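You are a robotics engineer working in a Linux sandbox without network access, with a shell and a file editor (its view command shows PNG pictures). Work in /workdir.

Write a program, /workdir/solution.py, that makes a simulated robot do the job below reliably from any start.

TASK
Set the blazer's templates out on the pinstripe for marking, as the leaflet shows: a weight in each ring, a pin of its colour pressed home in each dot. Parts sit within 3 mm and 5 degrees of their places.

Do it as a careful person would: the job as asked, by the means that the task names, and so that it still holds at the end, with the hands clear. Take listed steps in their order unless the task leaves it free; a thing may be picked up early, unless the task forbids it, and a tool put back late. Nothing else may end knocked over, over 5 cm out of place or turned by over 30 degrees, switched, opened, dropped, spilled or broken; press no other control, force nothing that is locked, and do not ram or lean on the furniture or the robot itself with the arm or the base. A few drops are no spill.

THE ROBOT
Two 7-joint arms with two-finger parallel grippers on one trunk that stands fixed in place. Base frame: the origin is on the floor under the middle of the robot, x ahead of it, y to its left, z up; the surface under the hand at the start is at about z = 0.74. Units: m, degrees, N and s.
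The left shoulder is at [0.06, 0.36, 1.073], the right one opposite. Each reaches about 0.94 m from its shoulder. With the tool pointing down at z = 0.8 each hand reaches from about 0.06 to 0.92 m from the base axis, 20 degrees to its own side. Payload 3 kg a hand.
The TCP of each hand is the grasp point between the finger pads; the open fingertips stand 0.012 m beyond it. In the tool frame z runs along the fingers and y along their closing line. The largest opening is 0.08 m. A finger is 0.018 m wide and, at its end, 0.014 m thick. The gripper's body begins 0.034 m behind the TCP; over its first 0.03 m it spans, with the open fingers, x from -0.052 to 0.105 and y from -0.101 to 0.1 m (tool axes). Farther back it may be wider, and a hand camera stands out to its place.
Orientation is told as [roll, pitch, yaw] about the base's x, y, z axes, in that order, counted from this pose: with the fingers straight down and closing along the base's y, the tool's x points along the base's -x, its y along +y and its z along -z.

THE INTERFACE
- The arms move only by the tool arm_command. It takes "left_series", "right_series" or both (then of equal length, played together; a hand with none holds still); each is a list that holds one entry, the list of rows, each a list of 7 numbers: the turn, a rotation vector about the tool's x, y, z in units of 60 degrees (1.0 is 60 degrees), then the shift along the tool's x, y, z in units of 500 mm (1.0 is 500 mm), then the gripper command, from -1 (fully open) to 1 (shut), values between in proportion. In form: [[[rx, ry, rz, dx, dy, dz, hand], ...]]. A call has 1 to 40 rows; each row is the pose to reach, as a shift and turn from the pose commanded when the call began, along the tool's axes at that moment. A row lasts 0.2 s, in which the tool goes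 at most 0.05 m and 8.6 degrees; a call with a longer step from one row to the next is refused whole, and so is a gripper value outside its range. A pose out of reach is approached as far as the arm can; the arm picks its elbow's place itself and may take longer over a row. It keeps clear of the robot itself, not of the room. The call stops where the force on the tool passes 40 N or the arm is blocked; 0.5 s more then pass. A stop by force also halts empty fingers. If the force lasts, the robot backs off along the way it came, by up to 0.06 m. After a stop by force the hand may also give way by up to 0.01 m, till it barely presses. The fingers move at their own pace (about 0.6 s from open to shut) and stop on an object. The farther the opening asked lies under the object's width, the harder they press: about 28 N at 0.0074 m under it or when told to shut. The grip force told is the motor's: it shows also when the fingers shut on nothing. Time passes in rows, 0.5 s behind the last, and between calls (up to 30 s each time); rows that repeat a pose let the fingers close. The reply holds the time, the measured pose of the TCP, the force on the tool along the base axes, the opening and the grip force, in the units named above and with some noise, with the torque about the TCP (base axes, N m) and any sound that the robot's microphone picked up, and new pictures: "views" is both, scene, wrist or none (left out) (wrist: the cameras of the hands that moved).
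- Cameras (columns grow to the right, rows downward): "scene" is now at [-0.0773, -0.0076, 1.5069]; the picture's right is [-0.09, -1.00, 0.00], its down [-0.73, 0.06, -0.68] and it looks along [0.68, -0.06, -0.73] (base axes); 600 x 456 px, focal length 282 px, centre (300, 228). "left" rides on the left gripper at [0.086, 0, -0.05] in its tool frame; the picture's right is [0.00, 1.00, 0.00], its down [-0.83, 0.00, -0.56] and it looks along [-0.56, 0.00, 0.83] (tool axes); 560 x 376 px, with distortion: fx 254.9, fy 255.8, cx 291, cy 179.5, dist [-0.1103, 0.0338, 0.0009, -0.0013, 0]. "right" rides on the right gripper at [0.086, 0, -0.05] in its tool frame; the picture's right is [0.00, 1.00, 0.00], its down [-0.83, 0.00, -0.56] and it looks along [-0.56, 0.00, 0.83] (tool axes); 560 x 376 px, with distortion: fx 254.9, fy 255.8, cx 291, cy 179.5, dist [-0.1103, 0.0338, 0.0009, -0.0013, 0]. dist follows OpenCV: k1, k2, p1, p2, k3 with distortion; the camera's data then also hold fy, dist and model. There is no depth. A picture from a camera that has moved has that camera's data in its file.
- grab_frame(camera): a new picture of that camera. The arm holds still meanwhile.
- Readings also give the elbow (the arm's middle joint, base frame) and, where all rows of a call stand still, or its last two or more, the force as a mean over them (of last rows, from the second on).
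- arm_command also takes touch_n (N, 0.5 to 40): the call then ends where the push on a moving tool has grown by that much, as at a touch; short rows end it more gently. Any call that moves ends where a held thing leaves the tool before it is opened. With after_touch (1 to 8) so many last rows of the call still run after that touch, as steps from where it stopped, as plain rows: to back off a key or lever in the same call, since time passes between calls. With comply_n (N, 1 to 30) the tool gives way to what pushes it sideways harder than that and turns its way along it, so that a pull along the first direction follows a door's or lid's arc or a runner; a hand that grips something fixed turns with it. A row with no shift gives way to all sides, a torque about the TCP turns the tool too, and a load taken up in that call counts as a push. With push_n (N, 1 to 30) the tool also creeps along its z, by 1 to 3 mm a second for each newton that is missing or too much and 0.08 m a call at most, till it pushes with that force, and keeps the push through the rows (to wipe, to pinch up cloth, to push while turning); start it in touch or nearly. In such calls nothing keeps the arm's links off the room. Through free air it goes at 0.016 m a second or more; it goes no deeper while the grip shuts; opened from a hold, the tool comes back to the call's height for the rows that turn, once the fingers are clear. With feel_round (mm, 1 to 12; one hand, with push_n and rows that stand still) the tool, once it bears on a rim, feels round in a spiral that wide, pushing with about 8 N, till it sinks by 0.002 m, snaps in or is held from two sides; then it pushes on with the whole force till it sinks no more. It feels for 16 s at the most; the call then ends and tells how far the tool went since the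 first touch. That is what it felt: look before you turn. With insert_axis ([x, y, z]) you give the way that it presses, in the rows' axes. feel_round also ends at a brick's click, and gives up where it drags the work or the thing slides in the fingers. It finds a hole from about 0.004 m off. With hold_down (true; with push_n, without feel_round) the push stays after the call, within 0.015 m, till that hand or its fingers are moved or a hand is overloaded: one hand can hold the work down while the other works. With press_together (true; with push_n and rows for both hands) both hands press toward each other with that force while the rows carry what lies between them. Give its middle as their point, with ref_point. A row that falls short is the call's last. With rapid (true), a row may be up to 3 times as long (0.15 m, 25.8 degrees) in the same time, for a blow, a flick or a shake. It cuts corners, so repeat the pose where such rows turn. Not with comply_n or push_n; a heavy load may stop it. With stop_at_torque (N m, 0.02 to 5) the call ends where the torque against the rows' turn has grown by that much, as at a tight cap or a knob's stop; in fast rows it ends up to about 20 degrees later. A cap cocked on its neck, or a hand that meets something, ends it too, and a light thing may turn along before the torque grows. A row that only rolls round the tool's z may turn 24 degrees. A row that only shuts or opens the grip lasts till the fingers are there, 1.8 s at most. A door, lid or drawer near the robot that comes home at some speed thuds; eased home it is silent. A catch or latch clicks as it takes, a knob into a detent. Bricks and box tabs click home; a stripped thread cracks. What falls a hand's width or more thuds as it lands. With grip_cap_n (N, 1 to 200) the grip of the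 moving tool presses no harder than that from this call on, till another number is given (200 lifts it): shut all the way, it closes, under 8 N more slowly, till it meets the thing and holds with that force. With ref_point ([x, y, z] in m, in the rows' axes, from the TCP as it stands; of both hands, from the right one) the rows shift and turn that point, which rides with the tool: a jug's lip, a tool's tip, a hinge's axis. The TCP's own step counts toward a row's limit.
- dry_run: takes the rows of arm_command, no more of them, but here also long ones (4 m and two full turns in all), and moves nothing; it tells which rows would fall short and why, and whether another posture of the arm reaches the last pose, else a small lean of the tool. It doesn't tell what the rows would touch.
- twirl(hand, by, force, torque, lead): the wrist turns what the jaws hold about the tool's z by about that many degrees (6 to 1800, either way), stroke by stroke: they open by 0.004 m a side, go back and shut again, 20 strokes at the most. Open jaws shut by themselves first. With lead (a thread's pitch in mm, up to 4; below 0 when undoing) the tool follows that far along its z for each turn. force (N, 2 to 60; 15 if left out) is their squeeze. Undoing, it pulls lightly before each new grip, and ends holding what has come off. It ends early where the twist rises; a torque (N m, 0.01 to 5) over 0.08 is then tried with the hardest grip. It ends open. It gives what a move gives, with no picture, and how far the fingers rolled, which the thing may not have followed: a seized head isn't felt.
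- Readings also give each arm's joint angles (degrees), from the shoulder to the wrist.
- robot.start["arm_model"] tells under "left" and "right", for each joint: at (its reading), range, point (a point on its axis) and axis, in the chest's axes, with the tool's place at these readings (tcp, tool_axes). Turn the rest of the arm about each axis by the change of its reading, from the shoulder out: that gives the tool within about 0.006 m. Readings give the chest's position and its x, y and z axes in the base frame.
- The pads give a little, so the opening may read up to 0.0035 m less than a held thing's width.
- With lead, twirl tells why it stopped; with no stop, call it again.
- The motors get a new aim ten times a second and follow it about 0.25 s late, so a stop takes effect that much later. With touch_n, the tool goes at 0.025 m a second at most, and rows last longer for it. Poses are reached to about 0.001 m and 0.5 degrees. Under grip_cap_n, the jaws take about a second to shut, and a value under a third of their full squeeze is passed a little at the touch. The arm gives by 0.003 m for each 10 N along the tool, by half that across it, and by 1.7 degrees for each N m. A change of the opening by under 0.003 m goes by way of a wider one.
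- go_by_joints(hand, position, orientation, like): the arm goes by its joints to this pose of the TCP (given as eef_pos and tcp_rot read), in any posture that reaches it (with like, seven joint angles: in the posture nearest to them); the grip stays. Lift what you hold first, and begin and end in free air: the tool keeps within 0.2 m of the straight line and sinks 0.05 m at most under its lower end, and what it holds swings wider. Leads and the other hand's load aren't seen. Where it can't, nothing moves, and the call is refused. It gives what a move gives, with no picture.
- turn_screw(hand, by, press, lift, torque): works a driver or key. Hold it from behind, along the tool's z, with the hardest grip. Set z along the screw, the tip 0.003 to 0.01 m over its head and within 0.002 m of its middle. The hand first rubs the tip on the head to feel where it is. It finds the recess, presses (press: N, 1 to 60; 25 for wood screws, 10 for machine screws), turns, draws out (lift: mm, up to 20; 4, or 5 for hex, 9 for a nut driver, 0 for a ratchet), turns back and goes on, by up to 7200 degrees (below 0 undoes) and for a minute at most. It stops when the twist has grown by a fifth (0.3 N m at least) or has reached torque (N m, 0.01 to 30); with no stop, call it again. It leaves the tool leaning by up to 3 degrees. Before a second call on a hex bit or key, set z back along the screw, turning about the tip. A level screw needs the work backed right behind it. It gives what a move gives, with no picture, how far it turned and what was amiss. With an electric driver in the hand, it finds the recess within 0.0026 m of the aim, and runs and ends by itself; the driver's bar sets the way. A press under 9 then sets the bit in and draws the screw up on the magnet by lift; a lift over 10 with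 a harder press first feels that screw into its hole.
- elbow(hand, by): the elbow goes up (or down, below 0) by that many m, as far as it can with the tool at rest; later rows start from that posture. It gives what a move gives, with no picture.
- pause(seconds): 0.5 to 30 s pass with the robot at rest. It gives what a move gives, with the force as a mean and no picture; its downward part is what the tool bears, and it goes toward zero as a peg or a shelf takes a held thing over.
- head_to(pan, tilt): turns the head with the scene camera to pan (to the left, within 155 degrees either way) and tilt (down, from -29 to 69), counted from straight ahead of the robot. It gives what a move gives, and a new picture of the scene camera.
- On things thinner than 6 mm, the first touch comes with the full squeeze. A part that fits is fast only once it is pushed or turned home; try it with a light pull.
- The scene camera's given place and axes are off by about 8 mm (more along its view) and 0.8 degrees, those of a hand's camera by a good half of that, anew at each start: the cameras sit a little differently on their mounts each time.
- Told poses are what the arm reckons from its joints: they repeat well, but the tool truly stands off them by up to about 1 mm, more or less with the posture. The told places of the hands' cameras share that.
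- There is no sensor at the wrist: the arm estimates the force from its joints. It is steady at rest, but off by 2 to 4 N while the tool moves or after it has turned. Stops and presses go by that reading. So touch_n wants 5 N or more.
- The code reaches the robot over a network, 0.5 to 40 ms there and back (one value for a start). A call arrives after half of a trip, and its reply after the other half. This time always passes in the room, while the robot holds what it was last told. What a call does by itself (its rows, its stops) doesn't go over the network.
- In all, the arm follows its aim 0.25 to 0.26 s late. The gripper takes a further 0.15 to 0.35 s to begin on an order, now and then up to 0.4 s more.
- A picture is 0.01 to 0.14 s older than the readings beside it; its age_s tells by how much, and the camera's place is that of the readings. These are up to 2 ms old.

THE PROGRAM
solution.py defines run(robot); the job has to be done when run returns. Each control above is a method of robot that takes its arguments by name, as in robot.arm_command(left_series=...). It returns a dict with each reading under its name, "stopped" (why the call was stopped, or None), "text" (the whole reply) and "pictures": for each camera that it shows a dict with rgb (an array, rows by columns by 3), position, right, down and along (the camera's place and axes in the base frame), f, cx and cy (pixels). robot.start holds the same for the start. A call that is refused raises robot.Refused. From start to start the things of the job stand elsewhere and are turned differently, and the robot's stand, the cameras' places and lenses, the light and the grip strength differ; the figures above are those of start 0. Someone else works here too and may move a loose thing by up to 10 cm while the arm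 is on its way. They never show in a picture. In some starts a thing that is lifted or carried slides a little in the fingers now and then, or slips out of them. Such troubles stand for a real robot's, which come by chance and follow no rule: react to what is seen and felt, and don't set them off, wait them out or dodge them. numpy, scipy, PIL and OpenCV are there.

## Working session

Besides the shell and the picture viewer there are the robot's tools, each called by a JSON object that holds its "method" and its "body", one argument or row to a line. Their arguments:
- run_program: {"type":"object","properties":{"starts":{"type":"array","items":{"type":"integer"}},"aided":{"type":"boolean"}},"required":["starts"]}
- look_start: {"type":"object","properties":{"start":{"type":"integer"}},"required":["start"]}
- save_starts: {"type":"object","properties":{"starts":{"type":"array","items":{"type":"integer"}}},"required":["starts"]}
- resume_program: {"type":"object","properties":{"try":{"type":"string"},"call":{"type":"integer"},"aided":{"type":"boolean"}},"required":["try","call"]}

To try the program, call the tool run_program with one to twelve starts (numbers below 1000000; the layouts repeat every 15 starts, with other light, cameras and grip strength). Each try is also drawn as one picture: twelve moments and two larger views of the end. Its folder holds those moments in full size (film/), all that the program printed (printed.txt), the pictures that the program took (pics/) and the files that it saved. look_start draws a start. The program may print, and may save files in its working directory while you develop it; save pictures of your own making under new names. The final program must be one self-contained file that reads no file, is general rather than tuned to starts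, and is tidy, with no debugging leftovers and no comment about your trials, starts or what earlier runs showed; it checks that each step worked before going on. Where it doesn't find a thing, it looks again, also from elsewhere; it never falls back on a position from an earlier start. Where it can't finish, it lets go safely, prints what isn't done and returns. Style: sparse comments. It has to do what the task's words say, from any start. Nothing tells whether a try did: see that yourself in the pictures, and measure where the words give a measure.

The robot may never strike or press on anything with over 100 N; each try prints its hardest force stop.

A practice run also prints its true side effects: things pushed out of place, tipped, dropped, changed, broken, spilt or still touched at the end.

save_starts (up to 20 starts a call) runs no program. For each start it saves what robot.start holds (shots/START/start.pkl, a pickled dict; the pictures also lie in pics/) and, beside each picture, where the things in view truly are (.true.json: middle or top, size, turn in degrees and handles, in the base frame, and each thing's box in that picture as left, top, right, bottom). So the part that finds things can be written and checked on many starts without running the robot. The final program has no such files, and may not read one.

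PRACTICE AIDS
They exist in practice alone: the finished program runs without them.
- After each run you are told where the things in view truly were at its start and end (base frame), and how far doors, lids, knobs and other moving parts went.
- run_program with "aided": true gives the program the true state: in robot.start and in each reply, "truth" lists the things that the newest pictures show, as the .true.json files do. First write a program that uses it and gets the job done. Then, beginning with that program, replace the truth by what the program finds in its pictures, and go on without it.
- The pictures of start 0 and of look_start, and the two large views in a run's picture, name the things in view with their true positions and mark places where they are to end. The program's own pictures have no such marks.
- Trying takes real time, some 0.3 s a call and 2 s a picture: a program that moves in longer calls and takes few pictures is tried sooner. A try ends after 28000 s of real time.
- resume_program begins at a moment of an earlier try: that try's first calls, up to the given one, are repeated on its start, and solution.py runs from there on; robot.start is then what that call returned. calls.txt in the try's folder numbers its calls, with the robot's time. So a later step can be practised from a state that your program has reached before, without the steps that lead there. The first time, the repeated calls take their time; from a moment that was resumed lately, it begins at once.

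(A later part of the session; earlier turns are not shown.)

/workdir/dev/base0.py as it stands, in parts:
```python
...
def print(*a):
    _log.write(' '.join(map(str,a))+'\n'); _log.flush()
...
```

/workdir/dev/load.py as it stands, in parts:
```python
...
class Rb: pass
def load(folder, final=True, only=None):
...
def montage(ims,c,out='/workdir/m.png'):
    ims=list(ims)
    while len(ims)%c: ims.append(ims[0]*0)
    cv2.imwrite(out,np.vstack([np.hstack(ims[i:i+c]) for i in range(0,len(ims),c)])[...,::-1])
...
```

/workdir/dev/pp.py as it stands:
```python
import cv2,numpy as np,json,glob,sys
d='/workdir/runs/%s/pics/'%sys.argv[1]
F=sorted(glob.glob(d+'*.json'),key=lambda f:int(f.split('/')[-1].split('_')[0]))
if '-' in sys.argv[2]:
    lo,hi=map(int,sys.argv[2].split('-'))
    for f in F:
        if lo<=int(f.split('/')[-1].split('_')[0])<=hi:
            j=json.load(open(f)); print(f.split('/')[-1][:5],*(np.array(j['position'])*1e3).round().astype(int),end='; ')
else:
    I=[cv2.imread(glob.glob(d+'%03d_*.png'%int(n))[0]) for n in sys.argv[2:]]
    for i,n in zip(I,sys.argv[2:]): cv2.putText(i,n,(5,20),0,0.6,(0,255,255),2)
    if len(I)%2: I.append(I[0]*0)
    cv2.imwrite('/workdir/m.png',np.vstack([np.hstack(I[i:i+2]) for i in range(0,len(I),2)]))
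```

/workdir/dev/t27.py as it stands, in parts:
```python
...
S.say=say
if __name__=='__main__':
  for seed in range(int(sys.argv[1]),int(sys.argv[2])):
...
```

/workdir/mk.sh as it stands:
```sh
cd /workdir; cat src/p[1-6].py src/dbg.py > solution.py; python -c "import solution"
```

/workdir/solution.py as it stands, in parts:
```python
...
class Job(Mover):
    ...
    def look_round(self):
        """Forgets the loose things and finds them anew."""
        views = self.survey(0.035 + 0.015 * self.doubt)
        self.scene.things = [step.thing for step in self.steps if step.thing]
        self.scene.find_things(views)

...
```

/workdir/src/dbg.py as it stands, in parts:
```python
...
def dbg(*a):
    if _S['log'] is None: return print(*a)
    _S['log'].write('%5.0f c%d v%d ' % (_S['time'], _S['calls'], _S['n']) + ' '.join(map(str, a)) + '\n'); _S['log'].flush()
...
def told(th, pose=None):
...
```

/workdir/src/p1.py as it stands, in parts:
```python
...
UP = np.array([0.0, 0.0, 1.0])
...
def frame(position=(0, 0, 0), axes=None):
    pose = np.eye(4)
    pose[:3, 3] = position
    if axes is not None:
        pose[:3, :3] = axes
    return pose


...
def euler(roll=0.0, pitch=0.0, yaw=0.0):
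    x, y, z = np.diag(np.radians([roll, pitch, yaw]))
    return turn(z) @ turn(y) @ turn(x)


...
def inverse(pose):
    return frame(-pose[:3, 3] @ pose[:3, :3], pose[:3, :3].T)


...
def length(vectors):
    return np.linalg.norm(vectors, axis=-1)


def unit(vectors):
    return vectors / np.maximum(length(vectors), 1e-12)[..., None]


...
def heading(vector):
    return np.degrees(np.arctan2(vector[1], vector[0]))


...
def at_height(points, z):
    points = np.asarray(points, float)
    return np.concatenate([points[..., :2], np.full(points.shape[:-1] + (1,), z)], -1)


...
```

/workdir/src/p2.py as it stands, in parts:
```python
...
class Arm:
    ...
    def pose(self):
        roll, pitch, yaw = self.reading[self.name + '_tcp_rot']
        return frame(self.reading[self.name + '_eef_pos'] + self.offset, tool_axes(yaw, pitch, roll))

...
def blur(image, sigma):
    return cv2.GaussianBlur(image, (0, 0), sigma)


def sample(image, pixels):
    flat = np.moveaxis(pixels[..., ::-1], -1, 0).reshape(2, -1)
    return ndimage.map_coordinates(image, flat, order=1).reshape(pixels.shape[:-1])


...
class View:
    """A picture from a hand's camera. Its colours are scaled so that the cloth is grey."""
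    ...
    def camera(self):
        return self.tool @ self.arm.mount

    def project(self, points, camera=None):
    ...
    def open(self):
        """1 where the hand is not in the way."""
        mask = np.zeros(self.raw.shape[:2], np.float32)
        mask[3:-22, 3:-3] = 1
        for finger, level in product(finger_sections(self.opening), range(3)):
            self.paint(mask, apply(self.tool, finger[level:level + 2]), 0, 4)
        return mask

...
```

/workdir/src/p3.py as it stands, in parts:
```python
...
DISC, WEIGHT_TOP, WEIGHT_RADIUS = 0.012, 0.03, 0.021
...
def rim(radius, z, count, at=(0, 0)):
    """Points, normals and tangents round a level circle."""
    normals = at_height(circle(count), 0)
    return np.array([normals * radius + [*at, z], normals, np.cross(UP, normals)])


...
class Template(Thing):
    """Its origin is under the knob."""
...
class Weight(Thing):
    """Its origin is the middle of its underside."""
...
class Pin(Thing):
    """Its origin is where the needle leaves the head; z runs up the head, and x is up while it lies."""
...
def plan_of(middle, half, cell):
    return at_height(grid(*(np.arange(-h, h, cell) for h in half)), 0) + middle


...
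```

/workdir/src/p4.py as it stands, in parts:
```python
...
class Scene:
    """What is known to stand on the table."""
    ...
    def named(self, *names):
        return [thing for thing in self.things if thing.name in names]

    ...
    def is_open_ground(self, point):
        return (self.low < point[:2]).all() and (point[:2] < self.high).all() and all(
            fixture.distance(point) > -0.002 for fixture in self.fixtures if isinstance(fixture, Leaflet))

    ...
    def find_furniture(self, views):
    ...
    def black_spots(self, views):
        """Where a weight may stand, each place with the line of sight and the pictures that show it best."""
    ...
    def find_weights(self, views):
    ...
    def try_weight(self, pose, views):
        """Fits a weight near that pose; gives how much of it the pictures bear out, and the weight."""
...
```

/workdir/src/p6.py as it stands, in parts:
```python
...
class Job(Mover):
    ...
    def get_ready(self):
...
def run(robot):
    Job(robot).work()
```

```bash
cd /workdir; cat runs/028_start156/pics/052_left.json; echo; cat src/p3.py | grep -v '#DBG' | sed -n '/fitting shapes/,$p'
```

```text
{"position": [0.6503, 0.2958, 1.0427], "right": [-0.0012, 1.0, 0.0036], "down": [0.914, -0.0003, 0.4057], "along": [0.4057, 0.0039, -0.914], "f": 254.9, "cx": 291.0, "cy": 179.5, "fy": 255.8, "dist": [-0.1103, 0.0338, 0.0009, -0.0013, 0], "model": "radial", "age_s": 0.129}
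# ---------------------------------------------------------------- fitting shapes to pictures

def trace(view, image, points, normals, reach, kind, least, tangents=None, slide=0):
    """Seeks a bright 'line', or an 'edge' that is bright on the inner side, across each point.

    Returns which points are in sight, at which it was found, the pixels found and the search directions.
    """
    pixels = view.project(points)
    across = unit(view.project(points + 1e-4 * normals) - pixels)
    if tangents is not None:
        square = unit(view.project(points + 1e-4 * tangents) - pixels)[:, ::-1] * [1, -1]
        across = square * np.sign((square * across).sum(1))[:, None]
    pixels = pixels + slide
    steps = np.arange(-reach - 4, reach + 4.01, 0.5)
    spots = pixels[:, None] + across[:, None] * steps[:, None]
    order, sigma = (2, 2.6) if kind == 'line' else (1, 1.6)
    response = -ndimage.gaussian_filter1d(sample(image, spots), sigma, order=order, mode='nearest') * sigma ** order
    free = ndimage.minimum_filter1d(sample(view.open, spots), 7) > 0.99
    response *= free
    best = (response * (1 - 0.35 * (steps / reach) ** 2))[:, 8:-8].argmax(1) + 8
    before, peak, after = (response[np.arange(len(best)), best + k] for k in (-1, 0, 1))
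    fraction = (before - after) / (2 * np.minimum(before - 2 * peak + after, -1e-9))
    shown = free[:, len(steps) // 2]
    found = shown & (peak > least) & (abs(fraction) < 1.5)
    return shown, found, pixels + across * (steps[best] + 0.5 * np.clip(fraction, -2, 2))[:, None], across


def minimise(misses, guess, spread, scale, rounds=3):
    """Robust least squares on pixel misses, with a prior that the unknowns lie within spread of zero."""
    free = np.nonzero(spread)[0]
    guess = np.array(guess, float)
    for _ in range(rounds):
        now = misses(guess)
        slopes = np.array([(misses(guess + 1e-6 * step) - now) / 1e-6 for step in np.eye(len(guess))[free]])
        weighted = slopes / (scale ** 2 + now ** 2)
        prior = 1 / np.asarray(spread)[free] ** 2
        guess[free] -= np.linalg.solve(weighted @ slopes.T + np.diag(prior), weighted @ now + prior * guess[free])
    return guess


def varied(pose, change):
    return pose @ frame(change[:3], turn(change[3:6]))


def best_slide(image, pixels, search):
    """How far each pixel goes when all are turned, scaled and shifted onto the brightest part of the image."""
    windows = np.lib.stride_tricks.sliding_window_view(np.pad(image, search), (2 * search + 1,) * 2)
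    size, best = np.array(image.shape[::-1]), (-1, None)
    for scale, yaw in product(np.linspace(-0.003, 0.003, 9) * search, np.linspace(-0.12, 0.12, 7) * search):
        moved = size / 2 + (1 + scale) * (pixels - size / 2) @ euler(yaw=yaw)[:2, :2]
        columns, rows = moved[((moved > 0) & (moved < size - 1)).all(1)].round().astype(int).T
        score = windows[rows, columns].sum(0)
        if score.max() > best[0]:
            best = score.max(), moved - pixels + np.unravel_index(score.argmax(), score.shape)[::-1] - search
    return best[1]


def match(image, ground, points, weights, yaws):
    """The best score and level pose for weighted points laid on a plan; ground holds the plan's places."""
    cell = ground[1, 0, 0] - ground[0, 0, 0]
    best = (0.0, None)
    for yaw in yaws:
        cells = np.round(points[:, :2] @ euler(yaw=yaw)[:2, :2].T / cell).astype(int)
        half = abs(cells).max(0)
        kernel = np.zeros(2 * half + 1, np.float32)
        np.add.at(kernel, tuple((cells + half).T), weights / len(points))
        score = cv2.filter2D(image.astype(np.float32), -1, kernel, borderType=cv2.BORDER_CONSTANT)
        if score.max() > best[0]:
            best = (score.max(), frame(ground.reshape(-1, 3)[score.argmax()], euler(yaw=yaw)))
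    return best


def plan_of(middle, half, cell):
    return at_height(grid(*(np.arange(-h, h, cell) for h in half)), 0) + middle


def find_board(view):
    """The board's rough pose from its drawn outlines, or None."""
    ground = plan_of([0.62, 0, ROUGH_TABLE + BOARD_HEIGHT], (0.38, 0.6), 0.002)
    lines = blur(sample(view.lines, view.project(ground)), 1.2)
    score, pose = match(lines - blur(lines, 5), ground, drawn_outlines()[0], 1, np.arange(0, 360, 2))
    return pose if score > 0.002 else None


def calibrate(arm, views, board):
    """Fits the camera's mount and the board's pose to the drawn outlines; gives the pose and the share that fits."""
    points, normals = drawn_outlines()
    mount, change = arm.mount, np.zeros(12)
    spread = [0.02, 0.02, 0.01, 0, 0, 0.05] + [0.005, 0.005, 0.008] + [0.008] * 3
    for search, reach in ((40, 7), (24, 6), (8, 5), (0, 4), (0, 2), (0, 2)):
        pose, traces = varied(board, change), []
        placed, across = apply(pose, points), normals @ pose[:3, :3].T
        for view in views:
            slide = search and best_slide(blur(view.lines, 2), view.project(placed), search)
            traces.append(trace(view, view.ink, placed, across, reach, 'line', 0.012, np.cross(UP, across), slide))

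        def misses(guess):
            placed, camera = apply(varied(board, guess), points), varied(mount, guess[6:])
            return np.concatenate([((view.project(placed[ok], view.tool @ camera) - pixels[ok]) * way[ok]).sum(1)
                                   for view, (_, ok, pixels, way) in zip(views, traces)])

        change = minimise(misses, change, spread, (search / 2 + reach) / 4, 5)
        arm.mount = varied(mount, change[6:])
    share = (abs(misses(change)) < 1).sum() / max(sum(t[0].sum() for t in traces), 150)
    return varied(board, change), share


def in_sight(points, eye, obstacles):
    """Whether nothing stands between each point and the eye."""
    rays = points[:, None] + unit(eye - points)[:, None] * np.array([4, 8, 13, 19, 26, 36, 50, 75, 110])[:, None] / 1000
    clear = np.ones(len(points), bool)
    for obstacle in obstacles:
        if (length(points - obstacle.position) < obstacle.size + 0.06).any():
            clear &= obstacle.distance(rays).min(1) > 0.0007
    return clear


def against_dot(points, eye, colour, obstacles):
    """Whether a dot of that colour lies behind each point."""
    behind = np.zeros(len(points), bool)
    for sheet in obstacles:
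        if isinstance(sheet, Template) and sheet.pattern.colour == colour:
            for dot in sheet.dots:
                ground = eye + (points - eye) * (dot[2] - eye[2]) / np.minimum(points[:, 2:] - eye[2], -1e-6)
                behind |= length(ground - dot) < DOT_RADIUS + 0.0015
    return behind


def fit(thing, views, obstacles=(), spread=None, reaches=(5, 3, 2)):
    """Moves the thing's pose onto its marks in the pictures; gives the share of them that fit."""
    start, change = thing.pose, np.zeros(6)
    obstacles = [other for other in obstacles if other is not thing] + [thing] * isinstance(thing, Template)
    for reach in reaches:
        traces, shown, most = [], 0, 0
        for view in views:
            eye = view.camera[:3, 3]
            for image, kind, least, (local, normals, tangents) in thing.marks(view, apply(inverse(thing.pose), eye)):
                points, axes = apply(thing.pose, local), thing.pose[:3, :3]
                seen, found, pixels, way = trace(view, image, points, normals @ axes.T, reach, kind, least,
                                                 tangents @ axes.T)
                clear = in_sight(points, eye, obstacles) & ~against_dot(points, eye, thing.name, obstacles)
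                shown, most = shown + (seen & clear).sum(), max(most, len(local))
                traces.append((view, local[found & clear], pixels[found & clear], way[found & clear]))
        if sum(len(local) for _, local, _, _ in traces) < 6:
            return 0.0

        def misses(guess):
            pose = varied(start, guess)
            return np.concatenate([((view.project(apply(pose, local)) - pixels) * way).sum(1)
                                   for view, local, pixels, way in traces])

        change = minimise(misses, change, spread or thing.sliding, reach / 3)
        thing.pose = varied(start, change)
    return (abs(misses(change)) < 1.2).sum() / max(shown, 0.45 * most)
```

```bash
cd /workdir; sh mk.sh; cd dev; cat > rp.py <<'E'
from load import *
import json
np.set_printoptions(precision=3,suppress=True)
S.dbg=lambda *a:print('  dbg',*a)
def replay(run):
    n=int(run.split('start')[1]); r=Rb(); r.start=pickle.load(open('/workdir/shots/%d/start.pkl'%n,'rb')); r.Refused=KeyError
    j=Job(r); arms={a.name:a for a in j.arms}; told={a.name:a.mount.copy() for a in j.arms}; V={}
    for f in sorted(glob.glob('/workdir/runs/%s/pics/*.json'%run)):
        k,name=os.path.basename(f)[:-5].split('_'); k=int(k)
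        if k==0: continue
        p=json.load(open(f)); p['rgb']=np.ascontiguousarray(cv2.imread(f[:-4]+'png')[...,::-1])
        v=View(arms[name],p); v.n=k; v.opening=0.08
        v.told=frame(p['position'],Rotation.from_matrix(np.c_[p['right'],p['down'],p['along']]).as_matrix())@inverse(told[name]); V[k]=v
    Q=[V[k] for k in sorted(V)]
    for a in j.arms: a.swing_to=lambda p:0; a.look=lambda:Q.pop(0)
    j.survey=lambda s=0:[Q.pop(0) for _ in range(8) if abs(Q[0].camera[2,3]-1.042)<0.015]
    j.get_ready()
    return j,V
if __name__=='__main__':
    j,V=replay(sys.argv[1]); sc=j.scene
    print(sc.low,sc.high,[a.gain for a in j.arms])
    for f in sc.fixtures:
        if not isinstance(f,Peg): print(type(f).__name__,f.position,heading(f.pose[:3,0]))
    for t in sc.things: print(t.name,t.position,getattr(t,'share',0))
    P=np.array([.733,.345,sc.table]); print(sc.is_open_ground(P))
    I=[]
    for k in (50,52,55,687,750,804):
        v=V[k]; x,y=v.project(P+DISC*UP).astype(int); R=np.array([blur(p,1.2) for p in v.rgb])
        px=v.project(P+rim(.013,DISC,12)[0]); c=np.array([sample(p,px) for p in R]); print(k,c[1].round(),(c[0]/c[1]).round(2),(c[2]/c[1]).round(2))
        I+=[v.raw,np.repeat((v.black*255).astype(np.uint8)[...,None],3,2)]
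    montage([cv2.resize(i,None,fx=.5,fy=.5,interpolation=cv2.INTER_AREA) for i in I],4)
E
python rp.py 028_start156
```

```text
  dbg board 0.00786904
  dbg cal right [ 6.88  -3.073  1.379] [-0.18  -0.665 -0.517] [609.765 -34.788 758.319] share 0.98 res 0.20
  dbg board 0.008031034
  dbg cal left [-1.856 -1.153  4.128] [ 0.017 -0.184  0.244] [609.953 -34.989 757.905] share 0.97 res 0.22
  dbg leaflet 0.9589743 (array([ 833.859, -104.889,  740.112]), np.float64(-89.0))
  dbg leaflet 0.5769231 (array([725.859, 675.111, 740.112]), np.float64(-90.0))
  dbg rack 0.46125987
  dbg scene 13 12 fla[482 382] col[613 252] cuf[ 582 -425] lap[ 605 -305] wei[780  -6] wei[768 202] wei[890 248] wei[732 345] red[ 764 -392] red[747  -1] red[702 -63] blu[ 710 -432] blu[ 579 -535]
[ 0.225 -0.588] [1.044 0.711] [array([0.9  , 0.976, 1.157], dtype=float32), array([0.882, 0.986, 1.173], dtype=float32)]
Board [ 0.61  -0.035  0.758] -89.96255502105973
Leaflet [ 0.834 -0.105  0.74 ] -89.0
Leaflet [0.726 0.675 0.74 ] -90.0
Rack [ 0.775 -0.174  0.76 ] -90.0
flap [0.482 0.382 0.74 ] (np.float64(1.6262929439544678), np.float64(0.8531746031746031))
collar [0.613 0.252 0.741] (np.float64(1.44922345233342), np.float64(0.8780487804878049))
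cuff [ 0.582 -0.425  0.741] (np.float64(1.4013742804527283), np.float64(1.0))
lapel [ 0.605 -0.305  0.74 ] (np.float64(1.3752615172583778), np.float64(0.9031531531531531))
weight [ 0.78  -0.006  0.74 ] (np.float64(0.8255813953488372), np.float32(1.0), np.float32(0.9016397))
weight [0.768 0.202 0.74 ] (np.float64(0.8636363636363636), np.float32(0.9972996), np.float32(0.8444533))
weight [0.89  0.248 0.74 ] (np.float64(1.0), np.float32(0.9929568), np.float32(0.6413813))
weight [0.732 0.345 0.74 ] (np.float64(0.9753086419753086), np.float32(0.9928434), np.float32(0.76011115))
red [ 0.764 -0.392  0.746] [np.float64(0.9916666666666667), np.float64(0.7166666666666667)]
red [ 0.747 -0.001  0.747] [np.float64(0.845), np.float64(0.3850267379679144)]
red [ 0.702 -0.063  0.76 ] [np.float64(0.245), np.float64(0.9893617021276596)]
blue [ 0.71  -0.432  0.746] [np.float64(1.0), np.float64(0.65)]
blue [ 0.579 -0.535  0.746] [np.float64(1.0), np.float64(0.0)]
True
50 [43. 44. 42. 50. 61. 64. 77. 78. 70. 56. 46. 44.] [1.01 1.   1.   0.99 0.98 1.   1.02 1.01 0.99 0.99 1.   0.99] [1.1  1.1  1.09 1.11 1.12 1.1  1.1  1.11 1.13 1.12 1.12 1.1 ]
52 [36. 41. 43. 47. 52. 58. 64. 65. 54. 43. 34. 30.] [1.01 1.   1.   0.99 0.99 0.99 0.97 0.97 0.98 1.   0.98 0.98] [1.08 1.11 1.12 1.11 1.12 1.14 1.15 1.16 1.13 1.13 1.06 1.03]
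55 [43. 45. 36. 37. 41. 43. 45. 40. 38. 34. 29. 30.] [0.98 1.   1.01 0.99 0.99 0.99 0.97 0.99 0.99 1.   0.99 0.99] [1.09 1.11 1.08 1.11 1.12 1.13 1.12 1.12 1.1  1.09 1.05 1.05]
687 [38. 42. 43. 46. 52. 59. 66. 61. 50. 43. 35. 32.] [0.99 0.98 1.   0.99 0.99 0.98 0.97 0.96 0.97 0.97 1.   1.01] [1.08 1.08 1.12 1.13 1.12 1.13 1.15 1.14 1.13 1.12 1.09 1.06]
750 [41. 43. 42. 45. 53. 59. 64. 57. 48. 42. 34. 34.] [1.   0.99 0.99 0.99 0.97 0.97 0.97 0.98 0.98 0.98 0.98 0.99] [1.09 1.09 1.1  1.11 1.11 1.14 1.15 1.15 1.14 1.11 1.09 1.06]
804 [34. 38. 39. 44. 50. 55. 61. 58. 47. 39. 32. 30.] [0.99 0.99 0.99 0.99 0.99 0.97 0.97 0.97 0.97 1.   1.   0.99] [1.09 1.09 1.11 1.13 1.13 1.13 1.15 1.16 1.14 1.11 1.09 1.09]
```

View /workdir/m.png

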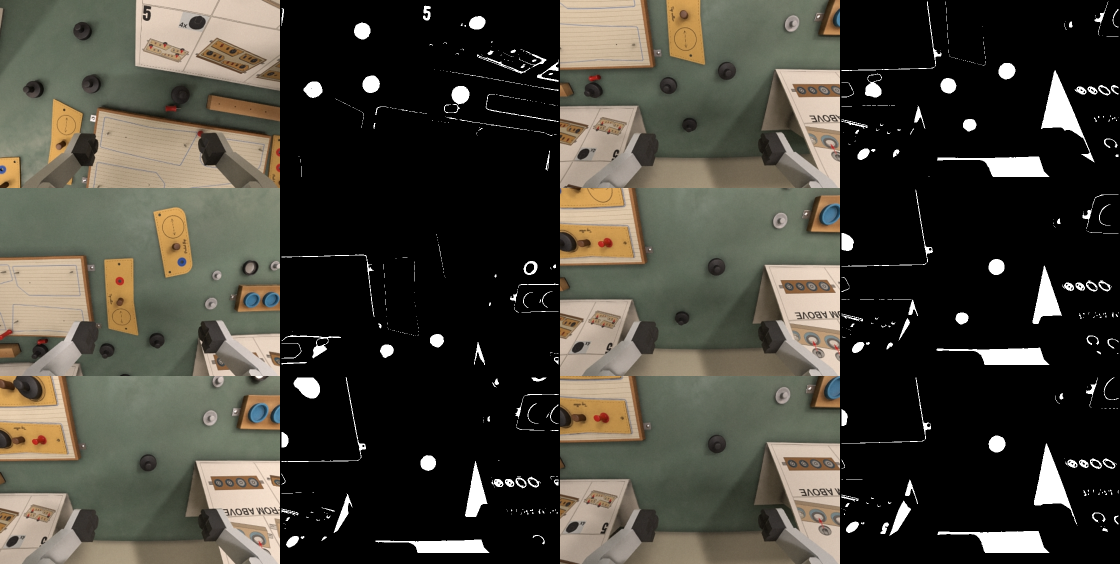

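```bash
cd /workdir/dev; cat > t31.py <<'E'
from rp import *
j,V=replay('028_start156'); sc=j.scene; S._S['v']=1
for lo,hi in ((671,691),(734,754),(761,781),(788,808)):
    vs=[V[k] for k in V if lo<=k<=hi]; print('--',lo)
    sc.things=[Template(s.name,s.goal) for s in j.steps[:4]]+[Pin(s.name,s.goal) for s in j.steps[4:9]]+[Weight(s.goal) for s in j.steps[9:] if 'lapel' not in s.label and (lo>700 or 'cuff' not in s.label)]
    for spot,ray,near in sc.black_spots(vs):
        if length(spot[:2]-[.733,.345])<0.03: print(spot,[v.n for v in near],sc.try_weight(frame(spot),near)[0])
    sc.find_weights(vs); print([t.position for t in sc.named('weight')])
E
python t31.py | grep -v dbg
```

```text
-- 671
      ->  [0.977 1.    0.709] @[732 345 755] t0
[0.732 0.345 0.74 ] [687, 689, 684] 0.9767441860465116
      ->  [1.    0.992 0.578] @[890 248 755] t0
      ->  [0.977 1.    0.709] @[732 345 755] t0
[array([ 0.659, -0.186,  0.761]), array([0.661, 0.002, 0.761]), array([0.89 , 0.248, 0.74 ]), array([0.732, 0.345, 0.74 ])]
-- 734
      ->  [0.953 0.992 0.744] @[732 345 755] t0
[0.732 0.347 0.74 ] [750, 747, 752] 0.9529411764705882
      ->  [0.953 0.992 0.744] @[732 345 755] t0
[array([ 0.659, -0.186,  0.761]), array([0.661, 0.002, 0.761]), array([0.562, 0.114, 0.761]), array([0.732, 0.345, 0.74 ])]
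-- 761
      ->  [0.976 0.996 0.749] @[732 345 755] t0
[0.732 0.345 0.74 ] [777, 779, 775] 0.9761904761904762
      ->  [0.976 0.996 0.749] @[732 345 755] t0
[array([ 0.659, -0.186,  0.761]), array([0.661, 0.002, 0.761]), array([0.562, 0.114, 0.761]), array([0.732, 0.345, 0.74 ])]
-- 788
      ->  [0.976 0.996 0.692] @[732 345 755] t0
[0.732 0.346 0.74 ] [804, 806, 801] 0.975609756097561
      ->  [0.976 0.996 0.692] @[732 345 755] t0
[array([ 0.659, -0.186,  0.761]), array([0.661, 0.002, 0.761]), array([0.562, 0.114, 0.761]), array([0.732, 0.345, 0.74 ])]
```

```bash
cd /workdir/dev; sed -i 's/; V\[k\]=v$/; V[k]=v\n        e=Rotation.from_matrix(v.told[:3,:3]@DOWNWARD).as_euler("xyz",degrees=True).round(1); v.told=frame(v.told[:3,3].round(4),tool_axes(*e[::-1]))/' rp.py; python t31.py | head -14; sed -n 36,66p ../runs/028_start156/calls.txt | tr '\n' ';'; grep -n "DBG" ../src/p[1-6].py | cut -c1-170 | head -70
```

```text
  dbg board 0.007872448
  dbg cal right [ 6.812 -2.962  1.344] [-0.168 -0.646 -0.519] [609.789 -34.811 758.386] share 0.98 res 0.23
  dbg board 0.008120908
  dbg cal left [-1.853 -1.395  4.403] [-0.02  -0.185  0.245] [609.977 -34.975 757.643] share 0.97 res 0.23
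  dbg leaflet 0.9610256 (array([ 833.883, -104.893,  740.015]), np.float64(-89.0))
  dbg leaflet 0.57230765 (array([725.883, 675.107, 740.015]), np.float64(-90.0))
  dbg rack 0.46091455
  dbg scene 13 12 fla[482 382] col[613 252] cuf[ 582 -425] lap[ 605 -305] wei[780  -6] wei[769 202] wei[890 248] wei[732 345] red[ 764 -392] red[747  -1] red[702 -63] blu[ 710 -432] blu[ 579 -535]
-- 671
      ->  [0.977 1.    0.712] @[732 345 755] t0
[0.732 0.346 0.74 ] [687, 689, 684] 0.9767441860465116
      ->  [1.    0.996 0.588] @[890 248 755] t0
      ->  [0.977 1.    0.712] @[732 345 755] t0
[array([ 0.66 , -0.186,  0.761]), array([0.661, 0.002, 0.761]), array([0.89 , 0.248, 0.74 ]), array([0.732, 0.345, 0.74 ])]
36 65.7 s arm_command;37 67.1 s go_by_joints;38 70.5 s go_by_joints;39 71.2 s arm_command;40 74.7 s go_by_joints;41 75.4 s arm_command;42 77.2 s go_by_joints;43 77.9 s arm_command;44 79.6 s go_by_joints;45 80.3 s arm_command;46 98.7 s go_by_joints;47 100.9 s go_by_joints;48 103.0 s go_by_joints;49 104.2 s arm_command;50 105.0 s arm_command;51 105.7 s arm_command;52 106.4 s arm_command;53 107.2 s arm_command;54 108.5 s arm_command;55 110.2 s go_by_joints;56 112.5 s go_by_joints;57 113.2 s arm_command;58 117.1 s go_by_joints;59 117.9 s arm_command;60 121.3 s go_by_joints;61 122.0 s arm_command;62 124.0 s go_by_joints;63 124.7 s arm_command;64 126.2 s go_by_joints;65 126.9 s arm_command;66 128.4 s go_by_joints;../src/p2.py:174:            jlog('R', self, self.aim, self.joints)  #DBG
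../src/p2.py:199:            dbg('   >> REFUSED', self.name, pose[:3, 3], np.degrees(self.joints).round(), np.degrees(posture).round())  #DBG
../src/p2.py:202:        jlog('J', self, pose, posture)  #DBG
../src/p2.py:269:        keep(self, picture)  #DBG
../src/p3.py:347:    dbg('board', score)  #DBG
../src/p3.py:371:    dbg('cal', arm.name, change[6:9] * 1e3, np.degrees(change[9:]), varied(board, change)[:3, 3] * 1e3, 'share %.2f res %.2f' % (share, 1.48 * np.median(
../src/p3.py:421:    thing.traces, thing.res = traces, misses(change)  #DBG
../src/p4.py:140:            dbg('leaflet', score, pose is not None and (pose[:3, 3] * 1e3, heading(pose[:3, 0])))  #DBG
../src/p4.py:157:        dbg('rack', score)  #DBG
../src/p4.py:220:            if _S.get('v'): print('   guess %.2f' % score, (dot * 1e3).round(), template.name, told(template))  #DBG
../src/p4.py:224:                template.share = (score, share)  #DBG
../src/p4.py:225:                if _S.get('v'): print('      -> %.2f' % share, told(template))  #DBG
../src/p4.py:274:        weight.share = (share, blackness(face), blackness(Weight.knob))  #DBG
../src/p4.py:275:        if _S.get('v') and share > 0.3: print('      -> ', np.array(weight.share), told(weight))  #DBG
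../src/p4.py:328:            pin.share = [f[0] for f in found]  #DBG
../src/p4.py:339:        pin.needle = (this, other)  #DBG
../src/p5.py:296:                    grasp.room = room  #DBG
../src/p6.py:103:        show(self.scene)  #DBG
../src/p6.py:127:        show(self.scene)  #DBG
../src/p6.py:148:        dbg('study', share, told(thing))  #DBG
../src/p6.py:163:        dbg('needle', getattr(thing, 'needle', None), told(thing))  #DBG
../src/p6.py:171:        dbg('sits', step.label, len(views), 'share %.2f' % share, miss[:3, 3] * 1e3, 'tilt %.1f yaw %.1f' % (tilt(miss), heading(miss[:3, 0]) * sheet), t
../src/p6.py:264:                dbg('grasp', thing.name, grasp.arm.name, 'cost %.1f room %.1f w %.0f yaw %.0f lean %.0f' % (grasp.cost, grasp.room * 1e3, grasp.width * 1
../src/p6.py:294:        dbg('rake', arm.name, 'room %.1f yaw %.0f lean %.0f' % (option.room * 1e3, heading(-option.pose[:3, 0]), 180 - tilt(option.pose)), option.stroke 
../src/p6.py:328:            dbg('hover', 'share %.2f' % share, moved * 1e3, told(seen))  #DBG
../src/p6.py:348:        dbg('gripped', arm.opening, arm.force, (arm.pose - grasp.pose)[:3, 3] * 1e3)  #DBG
../src/p6.py:379:        dbg('in hand', thing.name, 'share %.2f' % share, arm.hold[:3, 3] * 1e3, hold[:3, 3] * 1e3, 'turn', np.degrees(turn_of((hold @ inverse(arm.hold))[
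../src/p6.py:422:                dbg('laid', left, arm.force, (arm.pose[:3, 3] - (goal @ inverse(arm.hold))[:3, 3]) * 1e3)  #DBG
../src/p6.py:450:        dbg('offer', 'share %.2f' % share, giver.hold[:3, 3] * 1e3, (inverse(views[0].tool) @ pin.pose)[:3, 3] * 1e3, np.degrees(turn_of((inverse(views[0
../src/p6.py:458:        dbg('taken', taker.opening, taker.force)  #DBG
../src/p6.py:476:            _S.setdefault('push', []).append('%.0f:%.0f' % (left * 1e3, arm.force[2] - unloaded))  #DBG
../src/p6.py:479:        dbg('push', ' '.join(_S.pop('push')), (arm.pose - home)[:2, 3] * 1e3, arm.force)  #DBG
../src/p6.py:598:            dbg('=====', step.label if step else 'review')  #DBG
```

```bash
cd /workdir; sh mk.sh; cat mk.sh; ls src; tail -32 solution.py; cat >> solution.py <<'E'


def _short(self):
    self.get_ready()
    dbg('extent', self.scene.low, self.scene.high, self.scene.is_open_ground(np.array([.733, .345, self.scene.table])))
    self.look_round()
Job.work = _short
E
```

```text
cd /workdir; cat src/p[1-6].py src/dbg.py > solution.py; python -c "import solution"
chaos.py
collect.py
dbg.py
exp1.py
p1.py
p2.py
p3.py
p4.py
p5.py
p6.py
    if isinstance(th,Template): ol=th.pattern.outline; c=apply(th.pose,[*(ol.min(0)+ol.max(0))/2,0.0105]); y=heading(th.pose[:3,0])
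    elif isinstance(th,Weight): c=apply(th.pose,0.015*UP); y=None
    else: c=apply(th.pose,0.005*UP); y=None if th.standing else heading(-th.pose[:3,2])-90
    T = [t for t in (_S['truth'] or []) if th.name in t['name']]
    o = '@%s t%.0f' % ((c * 1e3).round().astype(int), tilt(th.pose))
    if not T: return o
    t = min(T, key=lambda t: length(np.array(t['centre']) - c))
    return o + ' ERR %s%s t%s' % (((c - np.array(t['centre'])) * 1e3).round(1), '' if y is None else ' y%.0f' % wrap(y - t['yaw']), t['tilt'])
def show(sc):
    dbg('scene', len(sc.things), len(sc.fixtures), ' '.join('%s%s' % (t.name[:3], (t.position[:2] * 1e3).round().astype(int)) for t in sc.things))
class _Proxy:
    def __init__(s, r): s._r = r; s.start = r.start; s.Refused = r.Refused
    def __getattr__(s, k):
        f = getattr(s._r, k)
        def g(**kw):
            r = f(**kw); _S['calls'] += 1
            _S['time'] = r.get('time', _S['time'])
            if r.get('truth'): _S['truth'] = r['truth']
            odd = [l for l in r['text'].split('\n') if not l.startswith(('left_', 'right_', 'time', 'chest', 'head', 'stops so', 'taken', 'hardest press')) and 'joints allow' not in l]
            if odd: dbg('   >>', ' | '.join(odd)[:230])
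            return r
        return g
_run = run
def run(robot):
    _S['log'] = open('log.txt', 'w'); _S['truth'] = robot.start.get('truth')
    _pk.dump({k: v for k, v in robot.start.items()}, open('start.pkl', 'wb'))
    t = _tm.process_time()
    try:
        _run(_Proxy(robot))
    except Exception:
        import traceback; dbg('CRASH', traceback.format_exc()[-1200:]); raise SystemError from None
    dbg('cpu', round(_tm.process_time() - t))
```

{"method": "run_program", "body": {
  "starts": [156],
  "aided": true
}}

```text
start 156: the program ran to its end; ended at 123 s after 67 calls; force stops 0; side effects: none; picture: runs/030_start156/film.png
truly, at the start (base frame, m): collar template middle [0.615, 0.25, 0.75], turned 2.0 degrees; cloth weight middle [0.769, 0.202, 0.755], turned -136.0 degrees; flap template middle [0.474, 0.381, 0.75], turned -168.0 degrees; cloth weight middle [0.733, 0.345, 0.755], turned -167.0 degrees; cuff template middle [0.577, -0.425, 0.75], turned -2.0 degrees; cloth weight middle [0.891, 0.248, 0.755], turned -35.0 degrees; lapel template middle [0.616, -0.313, 0.75], turned -176.0 degrees; cloth weight middle [0.78, -0.006, 0.755], turned -61.0 degrees; red marking pin middle [0.702, -0.063, 0.765], turned -117.0 degrees; blue marking pin middle [0.713, -0.435, 0.746], turned 58.0 degrees; blue marking pin middle [0.581, -0.538, 0.746], turned 44.0 degrees; red marking pin middle [0.747, 0.003, 0.746], turned 10.0 degrees; red marking pin middle [0.764, -0.397, 0.746], turned 10.0 degrees; large button back middle [0.625, 0.485, 0.747], turned 90.0 degrees; small button back middle [0.55, 0.49, 0.747], turned 164.0 degrees
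truly, at the end (base frame, m): collar template middle [0.615, 0.25, 0.75], turned 2.0 degrees; cloth weight middle [0.769, 0.202, 0.755], turned -136.0 degrees; flap template middle [0.474, 0.381, 0.75], turned -168.0 degrees; cloth weight middle [0.733, 0.345, 0.755], turned -167.0 degrees; cuff template middle [0.577, -0.425, 0.75], turned -2.0 degrees; cloth weight middle [0.891, 0.248, 0.755], turned -35.0 degrees; lapel template middle [0.616, -0.313, 0.75], turned -176.0 degrees; cloth weight middle [0.78, -0.006, 0.755], turned -61.0 degrees; red marking pin middle [0.702, -0.063, 0.765], turned -117.0 degrees; blue marking pin middle [0.713, -0.435, 0.746], turned 58.0 degrees; blue marking pin middle [0.581, -0.538, 0.746], turned 44.0 degrees; red marking pin middle [0.747, 0.003, 0.746], turned 10.0 degrees; red marking pin middle [0.764, -0.397, 0.746], turned 10.0 degrees
```

```bash
cd /workdir; cut -c1-260 runs/030_start156/log.txt; ls runs/030_start156/pics | grep png | tr '\n' ' '; python - <<'E'
import cv2,numpy as np
a=cv2.imread('/workdir/runs/028_start156/pics/052_left.png').astype(int)
import glob
for f in sorted(glob.glob('/workdir/runs/030_start156/pics/0[3-5]*left.png')):
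    print(f[-12:],abs(cv2.imread(f)-a).mean().round(2),end=' ')
E
```

```text
    7 c4 v1 board 0.007657067
   23 c14 v6 cal right [ 7.28 -4.14  1.51] [-0.18 -0.66 -0.55] [609.24 -34.3  757.51] share 0.98 res 0.21
   30 c17 v7 board 0.0077678696
   46 c27 v12 cal left [-1.66 -1.32  3.81] [-0.02 -0.16  0.26] [609.86 -34.85 758.08] share 0.97 res 0.19
   78 c45 v20 leaflet 0.9651282 (array([ 833.55, -104.57,  739.8 ]), np.float64(-89.0))
   78 c45 v20 leaflet 0.5779487 (array([725.55, 675.43, 739.8 ]), np.float64(-90.0))
   78 c45 v20 rack 0.4612477
   78 c45 v20 scene 13 12 fla[482 383] col[613 252] cuf[ 581 -425] lap[ 605 -304] wei[780  -5] wei[768 203] wei[890 248] wei[732 345] red[ 764 -392] red[748  -1] red[702 -63] blu[ 710 -432] blu[ 578 -534]
   78 c45 v20 extent [ 0.22 -0.59] [1.04 0.71] True
  123 c67 v30 scene 13 12 cuf[ 581 -425] fla[482 383] lap[ 605 -304] col[613 253] wei[768 203] wei[732 346] wei[890 248] wei[780  -5] red[702 -63] red[747  -2] red[ 764 -392] blu[ 710 -432] blu[ 578 -534]
  123 c67 v30 cpu 23
000_left.png 000_right.png 000_scene.png 005_right.png 007_right.png 010_right.png 013_right.png 015_right.png 018_right.png 022_left.png 024_left.png 027_left.png 029_left.png 032_left.png 034_left.png 038_right.png 041_right.png 043_right.png 045_right.png 049_left.png 052_left.png 055_left.png 057_left.png 061_right.png 064_right.png 066_right.png 069_right.png 071_right.png 075_left.png 077_left.png 080_left.png 082_left.png 084_left.png 032_left.png 47.6 034_left.png 57.51 049_left.png 58.69 052_left.png 2.14 055_left.png 44.0 057_left.png 43.32 
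```

```bash
cd /workdir; sh mk.sh; cd dev; cat > t32.py <<'E'
from rp import *
M=[]; om=S.match
def mm(image,ground,points,weights,yaws):
    r=om(image,ground,points,weights,yaws)
    if len(yaws)==41: M.append((image.copy(),ground,points,weights))
    return r
S.match=mm
j,V=replay('028_start156')
montage([np.repeat(((m[0][::-1,::-1]+1)*127).astype(np.uint8)[...,None],3,2) for m in M],2)
im,g,p,w=M[1]
for y in range(-110,-69,2):
    s,P=om(im,g,p,w,[y]); print(y,'%.2f'%s,P[:2,3],end='; ')
E
python t32.py | grep -v dbg; python pp.py 028_start156 57-130;echo; python pp.py 028_start156 560-630
```

```text
-110 0.23 [0.84  0.663]; -108 0.24 [0.771 0.702]; -106 0.26 [0.765 0.687]; -104 0.28 [0.759 0.675]; -102 0.30 [0.756 0.675]; -100 0.33 [0.75  0.678]; -98 0.37 [0.741 0.678]; -96 0.42 [0.738 0.678]; -94 0.48 [0.735 0.678]; -92 0.55 [0.726 0.543]; -90 0.57 [0.726 0.675]; -88 0.51 [0.726 0.672]; -86 0.45 [0.723 0.672]; -84 0.39 [0.72  0.672]; -82 0.34 [0.72  0.669]; -80 0.30 [0.72  0.666]; -78 0.27 [0.72  0.666]; -76 0.25 [0.72 0.66]; -74 0.22 [0.723 0.66 ]; -72 0.21 [0.792 0.66 ]; -70 0.21 [0.792 0.657]; 
057_l 331 117 1043; 064_l 397 397 854; 072_r 494 -78 1040; 075_r 776 -113 1040; 077_r 667 -354 1040; 080_r 470 -416 1040; 082_r 324 -225 1040; 086_l 493 25 1042; 088_l 758 40 1042; 092_l 655 317 1042; 094_l 460 347 1042; 097_l 319 119 1042; 102_l 527 252 853; 117_l 667 137 846; 125_l 668 61 955; 127_l 668 157 923; 
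565_l 544 -12 855; 582_l 547 -13 908; 584_l 472 -54 909; 588_r 571 -110 908; 590_r 607 -38 907; 592_r 616 -179 907; 594_r 526 -43 906; 596_r 481 25 906; 598_r 607 -38 906; 603_r 686 -5 848; 615_r 593 -120 844; 622_r 651 -183 932; 624_r 615 -118 908; 628_l 683 203 861; 
```

View /workdir/m.png

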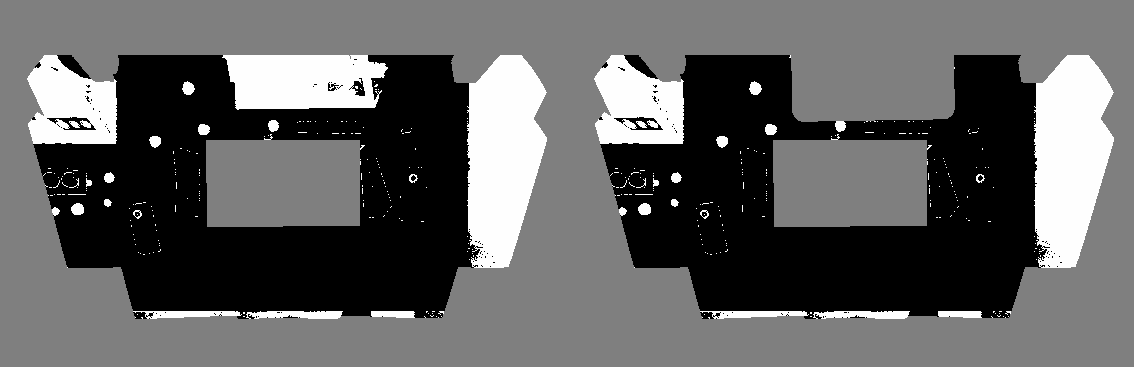

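```bash
cd /workdir; ls runs | tr '\n' ' '; ls shots | tr '\n' ' '; sed -n 1,12p dev/state.py | cut -c1-200; cat dev/mkscenes.py; cat ed.py
```

```text
002_start1 003_start0 004_start3 004_start7 004_start8 005_start8 006_start0 006_start1 006_start3 006_start7 007_start17 007_start27 008_start16 008_start18 008_start19 008_start20 008_start21 008_start22 008_start23 008_start24 008_start25 008_start26 008_start28 008_start29 009_start8 010_start8 011_start8 012_start15 012_start16 012_start17 012_start18 012_start19 012_start21 012_start22 012_start24 012_start25 012_start26 012_start27 012_start29 013_start17 013_start19 014_start19 015_start19 016_start19 017_start19 017_start30 017_start31 017_start33 017_start35 017_start36 017_start37 017_start38 017_start40 017_start42 017_start43 017_start44 018_start32 018_start34 018_start39 018_start41 018_start45 018_start46 018_start47 018_start48 018_start49 018_start50 018_start52 018_start55 019_start57 019_start58 019_start59 019_start60 019_start61 019_start62 019_start63 019_start65 019_start66 019_start67 019_start68 019_start70 020_start24 020_start39 020_start54 020_start69 020_start84 020_start9 021_start100 021_start101 021_start102 021_start103 021_start104 021_start105 021_start106 021_start107 021_start108 021_start109 021_start110 021_start111 022_start112 022_start113 022_start114 022_start115 022_start116 022_start117 022_start118 022_start119 022_start120 022_start121 022_start122 022_start124 023_start113 023_start71 023_start72 023_start73 023_start74 023_start75 023_start76 023_start77 023_start78 023_start79 023_start80 023_start81 024_start130 024_start131 024_start132 024_start133 024_start134 024_start135 024_start136 024_start137 025_start138 025_start139 025_start140 025_start141 025_start142 025_start143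 025_start144 025_start149 026_start143 027_start143 028_start150 028_start151 028_start152 028_start153 028_start154 028_start155 028_start156 028_start158 030_start156 0 1 10 11 12 13 14 156 2 3 4 5 6 7 8 9 from t5 import *
import re
def job_at(run,start,lo=None,hi=None):
    """the job with the scene as the views lo..hi show it"""
    d='/workdir/runs/%s_start%s'%(run,start); r,arms,V,T=load(d); L=open(d+'/log.txt').read().split('\n')
    c=np.mean([np.array(re.findall(r'\[([^\]]*)\]',l)[2].split(),float)/1e3 for l in L if ' cal ' in l],0)
    n0=int([l for l in L if ' scene ' in l][0].split()[2][1:]); D=S.dbg; S.dbg=lambda *a:0
    sc=Scene(frame(c,euler(yaw=-90))); sc.find_furniture([v for v in V if v.n in (1,7) or 12<v.n<=n0])
    sc.find_things([v for v in V if (lo or 1)<=v.n<=(hi or n0)]); S.dbg=D
    j=Job(r); j.arms=[arms['right'],arms['left']]; j.scene=sc; j.stages=leaflet_stages(sc); j.steps=sum(j.stages,[])
    for a in j.arms:
        a.home[:2, 3] = 0.41, np.clip(a.side * 0.5, sc.low[1] + 0.19, sc.high[1] - 0.12); put(a,a.home)
from state import *
import glob
out=[]
for d in sorted(glob.glob('/workdir/runs/02[0-3]_start*')):
    run,st=d.split('/')[-1].split('_start')
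    try:
        if ' scene ' not in open(d+'/log.txt').read(): continue
    except OSError: continue
    import load as LD
    g=glob.glob; LD.glob.glob=lambda p:sorted(g(p))[:22]
    j=job_at(run,int(st)); LD.glob.glob=g
    for t in j.scene.things: t.traces=None
    s=dict(j.arms[0].robot.start); s['pictures']={k:{a:b for a,b in v.items() if a!='rgb'} for k,v in s['pictures'].items()}
    out.append((int(st),s,j.scene)); print(st,len(j.scene.things),end='; ',flush=True)
pickle.dump(out,open('scenes.pkl','wb'))
def sub(f,*pairs):
    f='/workdir/src/%s.py'%f; s=open(f).read()
    for a,b in zip(pairs[::2],pairs[1::2]):
        if isinstance(a,tuple):
            i=s.index(a[0]); j=s.index(a[1],i) if a[1] else len(s); s=s[:i]+b+s[j:]
        else:
            assert s.count(a)==1,(s.count(a),a); s=s.replace(a,b)
    open(f,'w').write(s)
```

{"method": "save_starts", "body": {
  "starts": [130,131,132,133,134,135,136,137,138,139,140,141,142,143,144,149,150,151,152,153]
}}

```text
shots/130: start.pkl, pics/000_scene.true.json, pics/000_right.true.json, pics/000_left.true.json
shots/131: start.pkl, pics/000_scene.true.json, pics/000_right.true.json, pics/000_left.true.json
shots/132: start.pkl, pics/000_scene.true.json, pics/000_right.true.json, pics/000_left.true.json
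shots/133: start.pkl, pics/000_scene.true.json, pics/000_right.true.json, pics/000_left.true.json
shots/134: start.pkl, pics/000_scene.true.json, pics/000_right.true.json, pics/000_left.true.json
shots/135: start.pkl, pics/000_scene.true.json, pics/000_right.true.json, pics/000_left.true.json
shots/136: start.pkl, pics/000_scene.true.json, pics/000_right.true.json, pics/000_left.true.json
shots/137: start.pkl, pics/000_scene.true.json, pics/000_right.true.json, pics/000_left.true.json
shots/138: start.pkl, pics/000_scene.true.json, pics/000_right.true.json, pics/000_left.true.json
shots/139: start.pkl, pics/000_scene.true.json, pics/000_right.true.json, pics/000_left.true.json
shots/140: start.pkl, pics/000_scene.true.json, pics/000_right.true.json, pics/000_left.true.json
shots/141: start.pkl, pics/000_scene.true.json, pics/000_right.true.json, pics/000_left.true.json
shots/142: start.pkl, pics/000_scene.true.json, pics/000_right.true.json, pics/000_left.true.json
shots/143: start.pkl, pics/000_scene.true.json, pics/000_right.true.json, pics/000_left.true.json
shots/144: start.pkl, pics/000_scene.true.json, pics/000_right.true.json, pics/000_left.true.json
shots/149: start.pkl, pics/000_scene.true.json, pics/000_right.true.json, pics/000_left.true.json
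shots/150: start.pkl, pics/000_scene.true.json, pics/000_right.true.json, pics/000_left.true.json
shots/151: start.pkl, pics/000_scene.true.json, pics/000_right.true.json, pics/000_left.true.json
shots/152: start.pkl, pics/000_scene.true.json, pics/000_right.true.json, pics/000_left.true.json
shots/153: start.pkl, pics/000_scene.true.json, pics/000_right.true.json, pics/000_left.true.json
```

{"method": "save_starts", "body": {
  "starts": [154,155,158]
}}

```text
shots/154: start.pkl, pics/000_scene.true.json, pics/000_right.true.json, pics/000_left.true.json
shots/155: start.pkl, pics/000_scene.true.json, pics/000_right.true.json, pics/000_left.true.json
shots/158: start.pkl, pics/000_scene.true.json, pics/000_right.true.json, pics/000_left.true.json
```

```bash
cd /workdir/dev; sed -i 's/        if k==0: continue/        if k==0 or k>MAXK[0]: continue/; s/^def replay(run):/MAXK=[9999]\ndef replay(run):/' rp.py; cat > t33.py <<'E'
from rp import *
import rp,re,load as LD
S.dbg=lambda *a:0; rp.MAXK[0]=110; OUT=[]
def maps(self,views):
    ground = plan_of(at_height(self.board.position, self.table), (0.55, 0.85), 0.003)
    seen, bare, white = np.zeros((3, *ground.shape[:2]), bool)
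    for view in views:
        pixels, (red, green, blue) = view.project(ground), view.rgb
        steep = unit(view.camera[:3, 3] - ground)[..., 2] > 0.5
        seen |= steep & (sample(view.open, pixels) > 0.5)
        bare |= ndimage.binary_opening(steep & (sample(view.table, pixels) > 0.5))
        pale = (abs(red / green - 1) < 0.12) * (blue > 0.9 * green) * view.open
        white |= steep & (sample(pale, pixels) > 0.5)
    OUT.append((cur,self.board.pose,seen,bare,white))
Scene.find_furniture=maps; Scene.find_things=lambda s,v:0
g=glob.glob
for d in sorted(g('/workdir/runs/02[0-58]_start*'))[int(sys.argv[1])::2]:
    cur=d.split('/')[-1]
    try:
        if os.path.exists(d+'/log.txt'):
            L=open(d+'/log.txt').read().split('\n')
            LD.glob.glob=lambda p:sorted(g(p))[:22]; r,arms,V,T=load(d); LD.glob.glob=g
            c=np.mean([np.array(re.findall(r'\[([^\]]*)\]',l)[2].split(),float)/1e3 for l in L if ' cal ' in l],0)
            n0=int([l for l in L if ' scene ' in l][0].split()[2][1:])
            Scene(frame(c,euler(yaw=-90))).find_furniture([v for v in V if v.n in (1,7) or 12<v.n<=n0])
        else: replay(cur)
    except Exception as e: print(cur,repr(e)[:80]); LD.glob.glob=g
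pickle.dump(OUT,open('maps%s.pkl'%sys.argv[1],'wb')); print(len(OUT))
E
python t33.py 0 2>&1 | tail -5 & python t33.py 1 2>&1 | tail -5; wait
```

```text
022_start113 IndexError('list index out of range')
022_start115 IndexError('list index out of range')
31
022_start116 IndexError('list index out of range')
022_start118 IndexError('list index out of range')
022_start122 IndexError('list index out of range')
30
```

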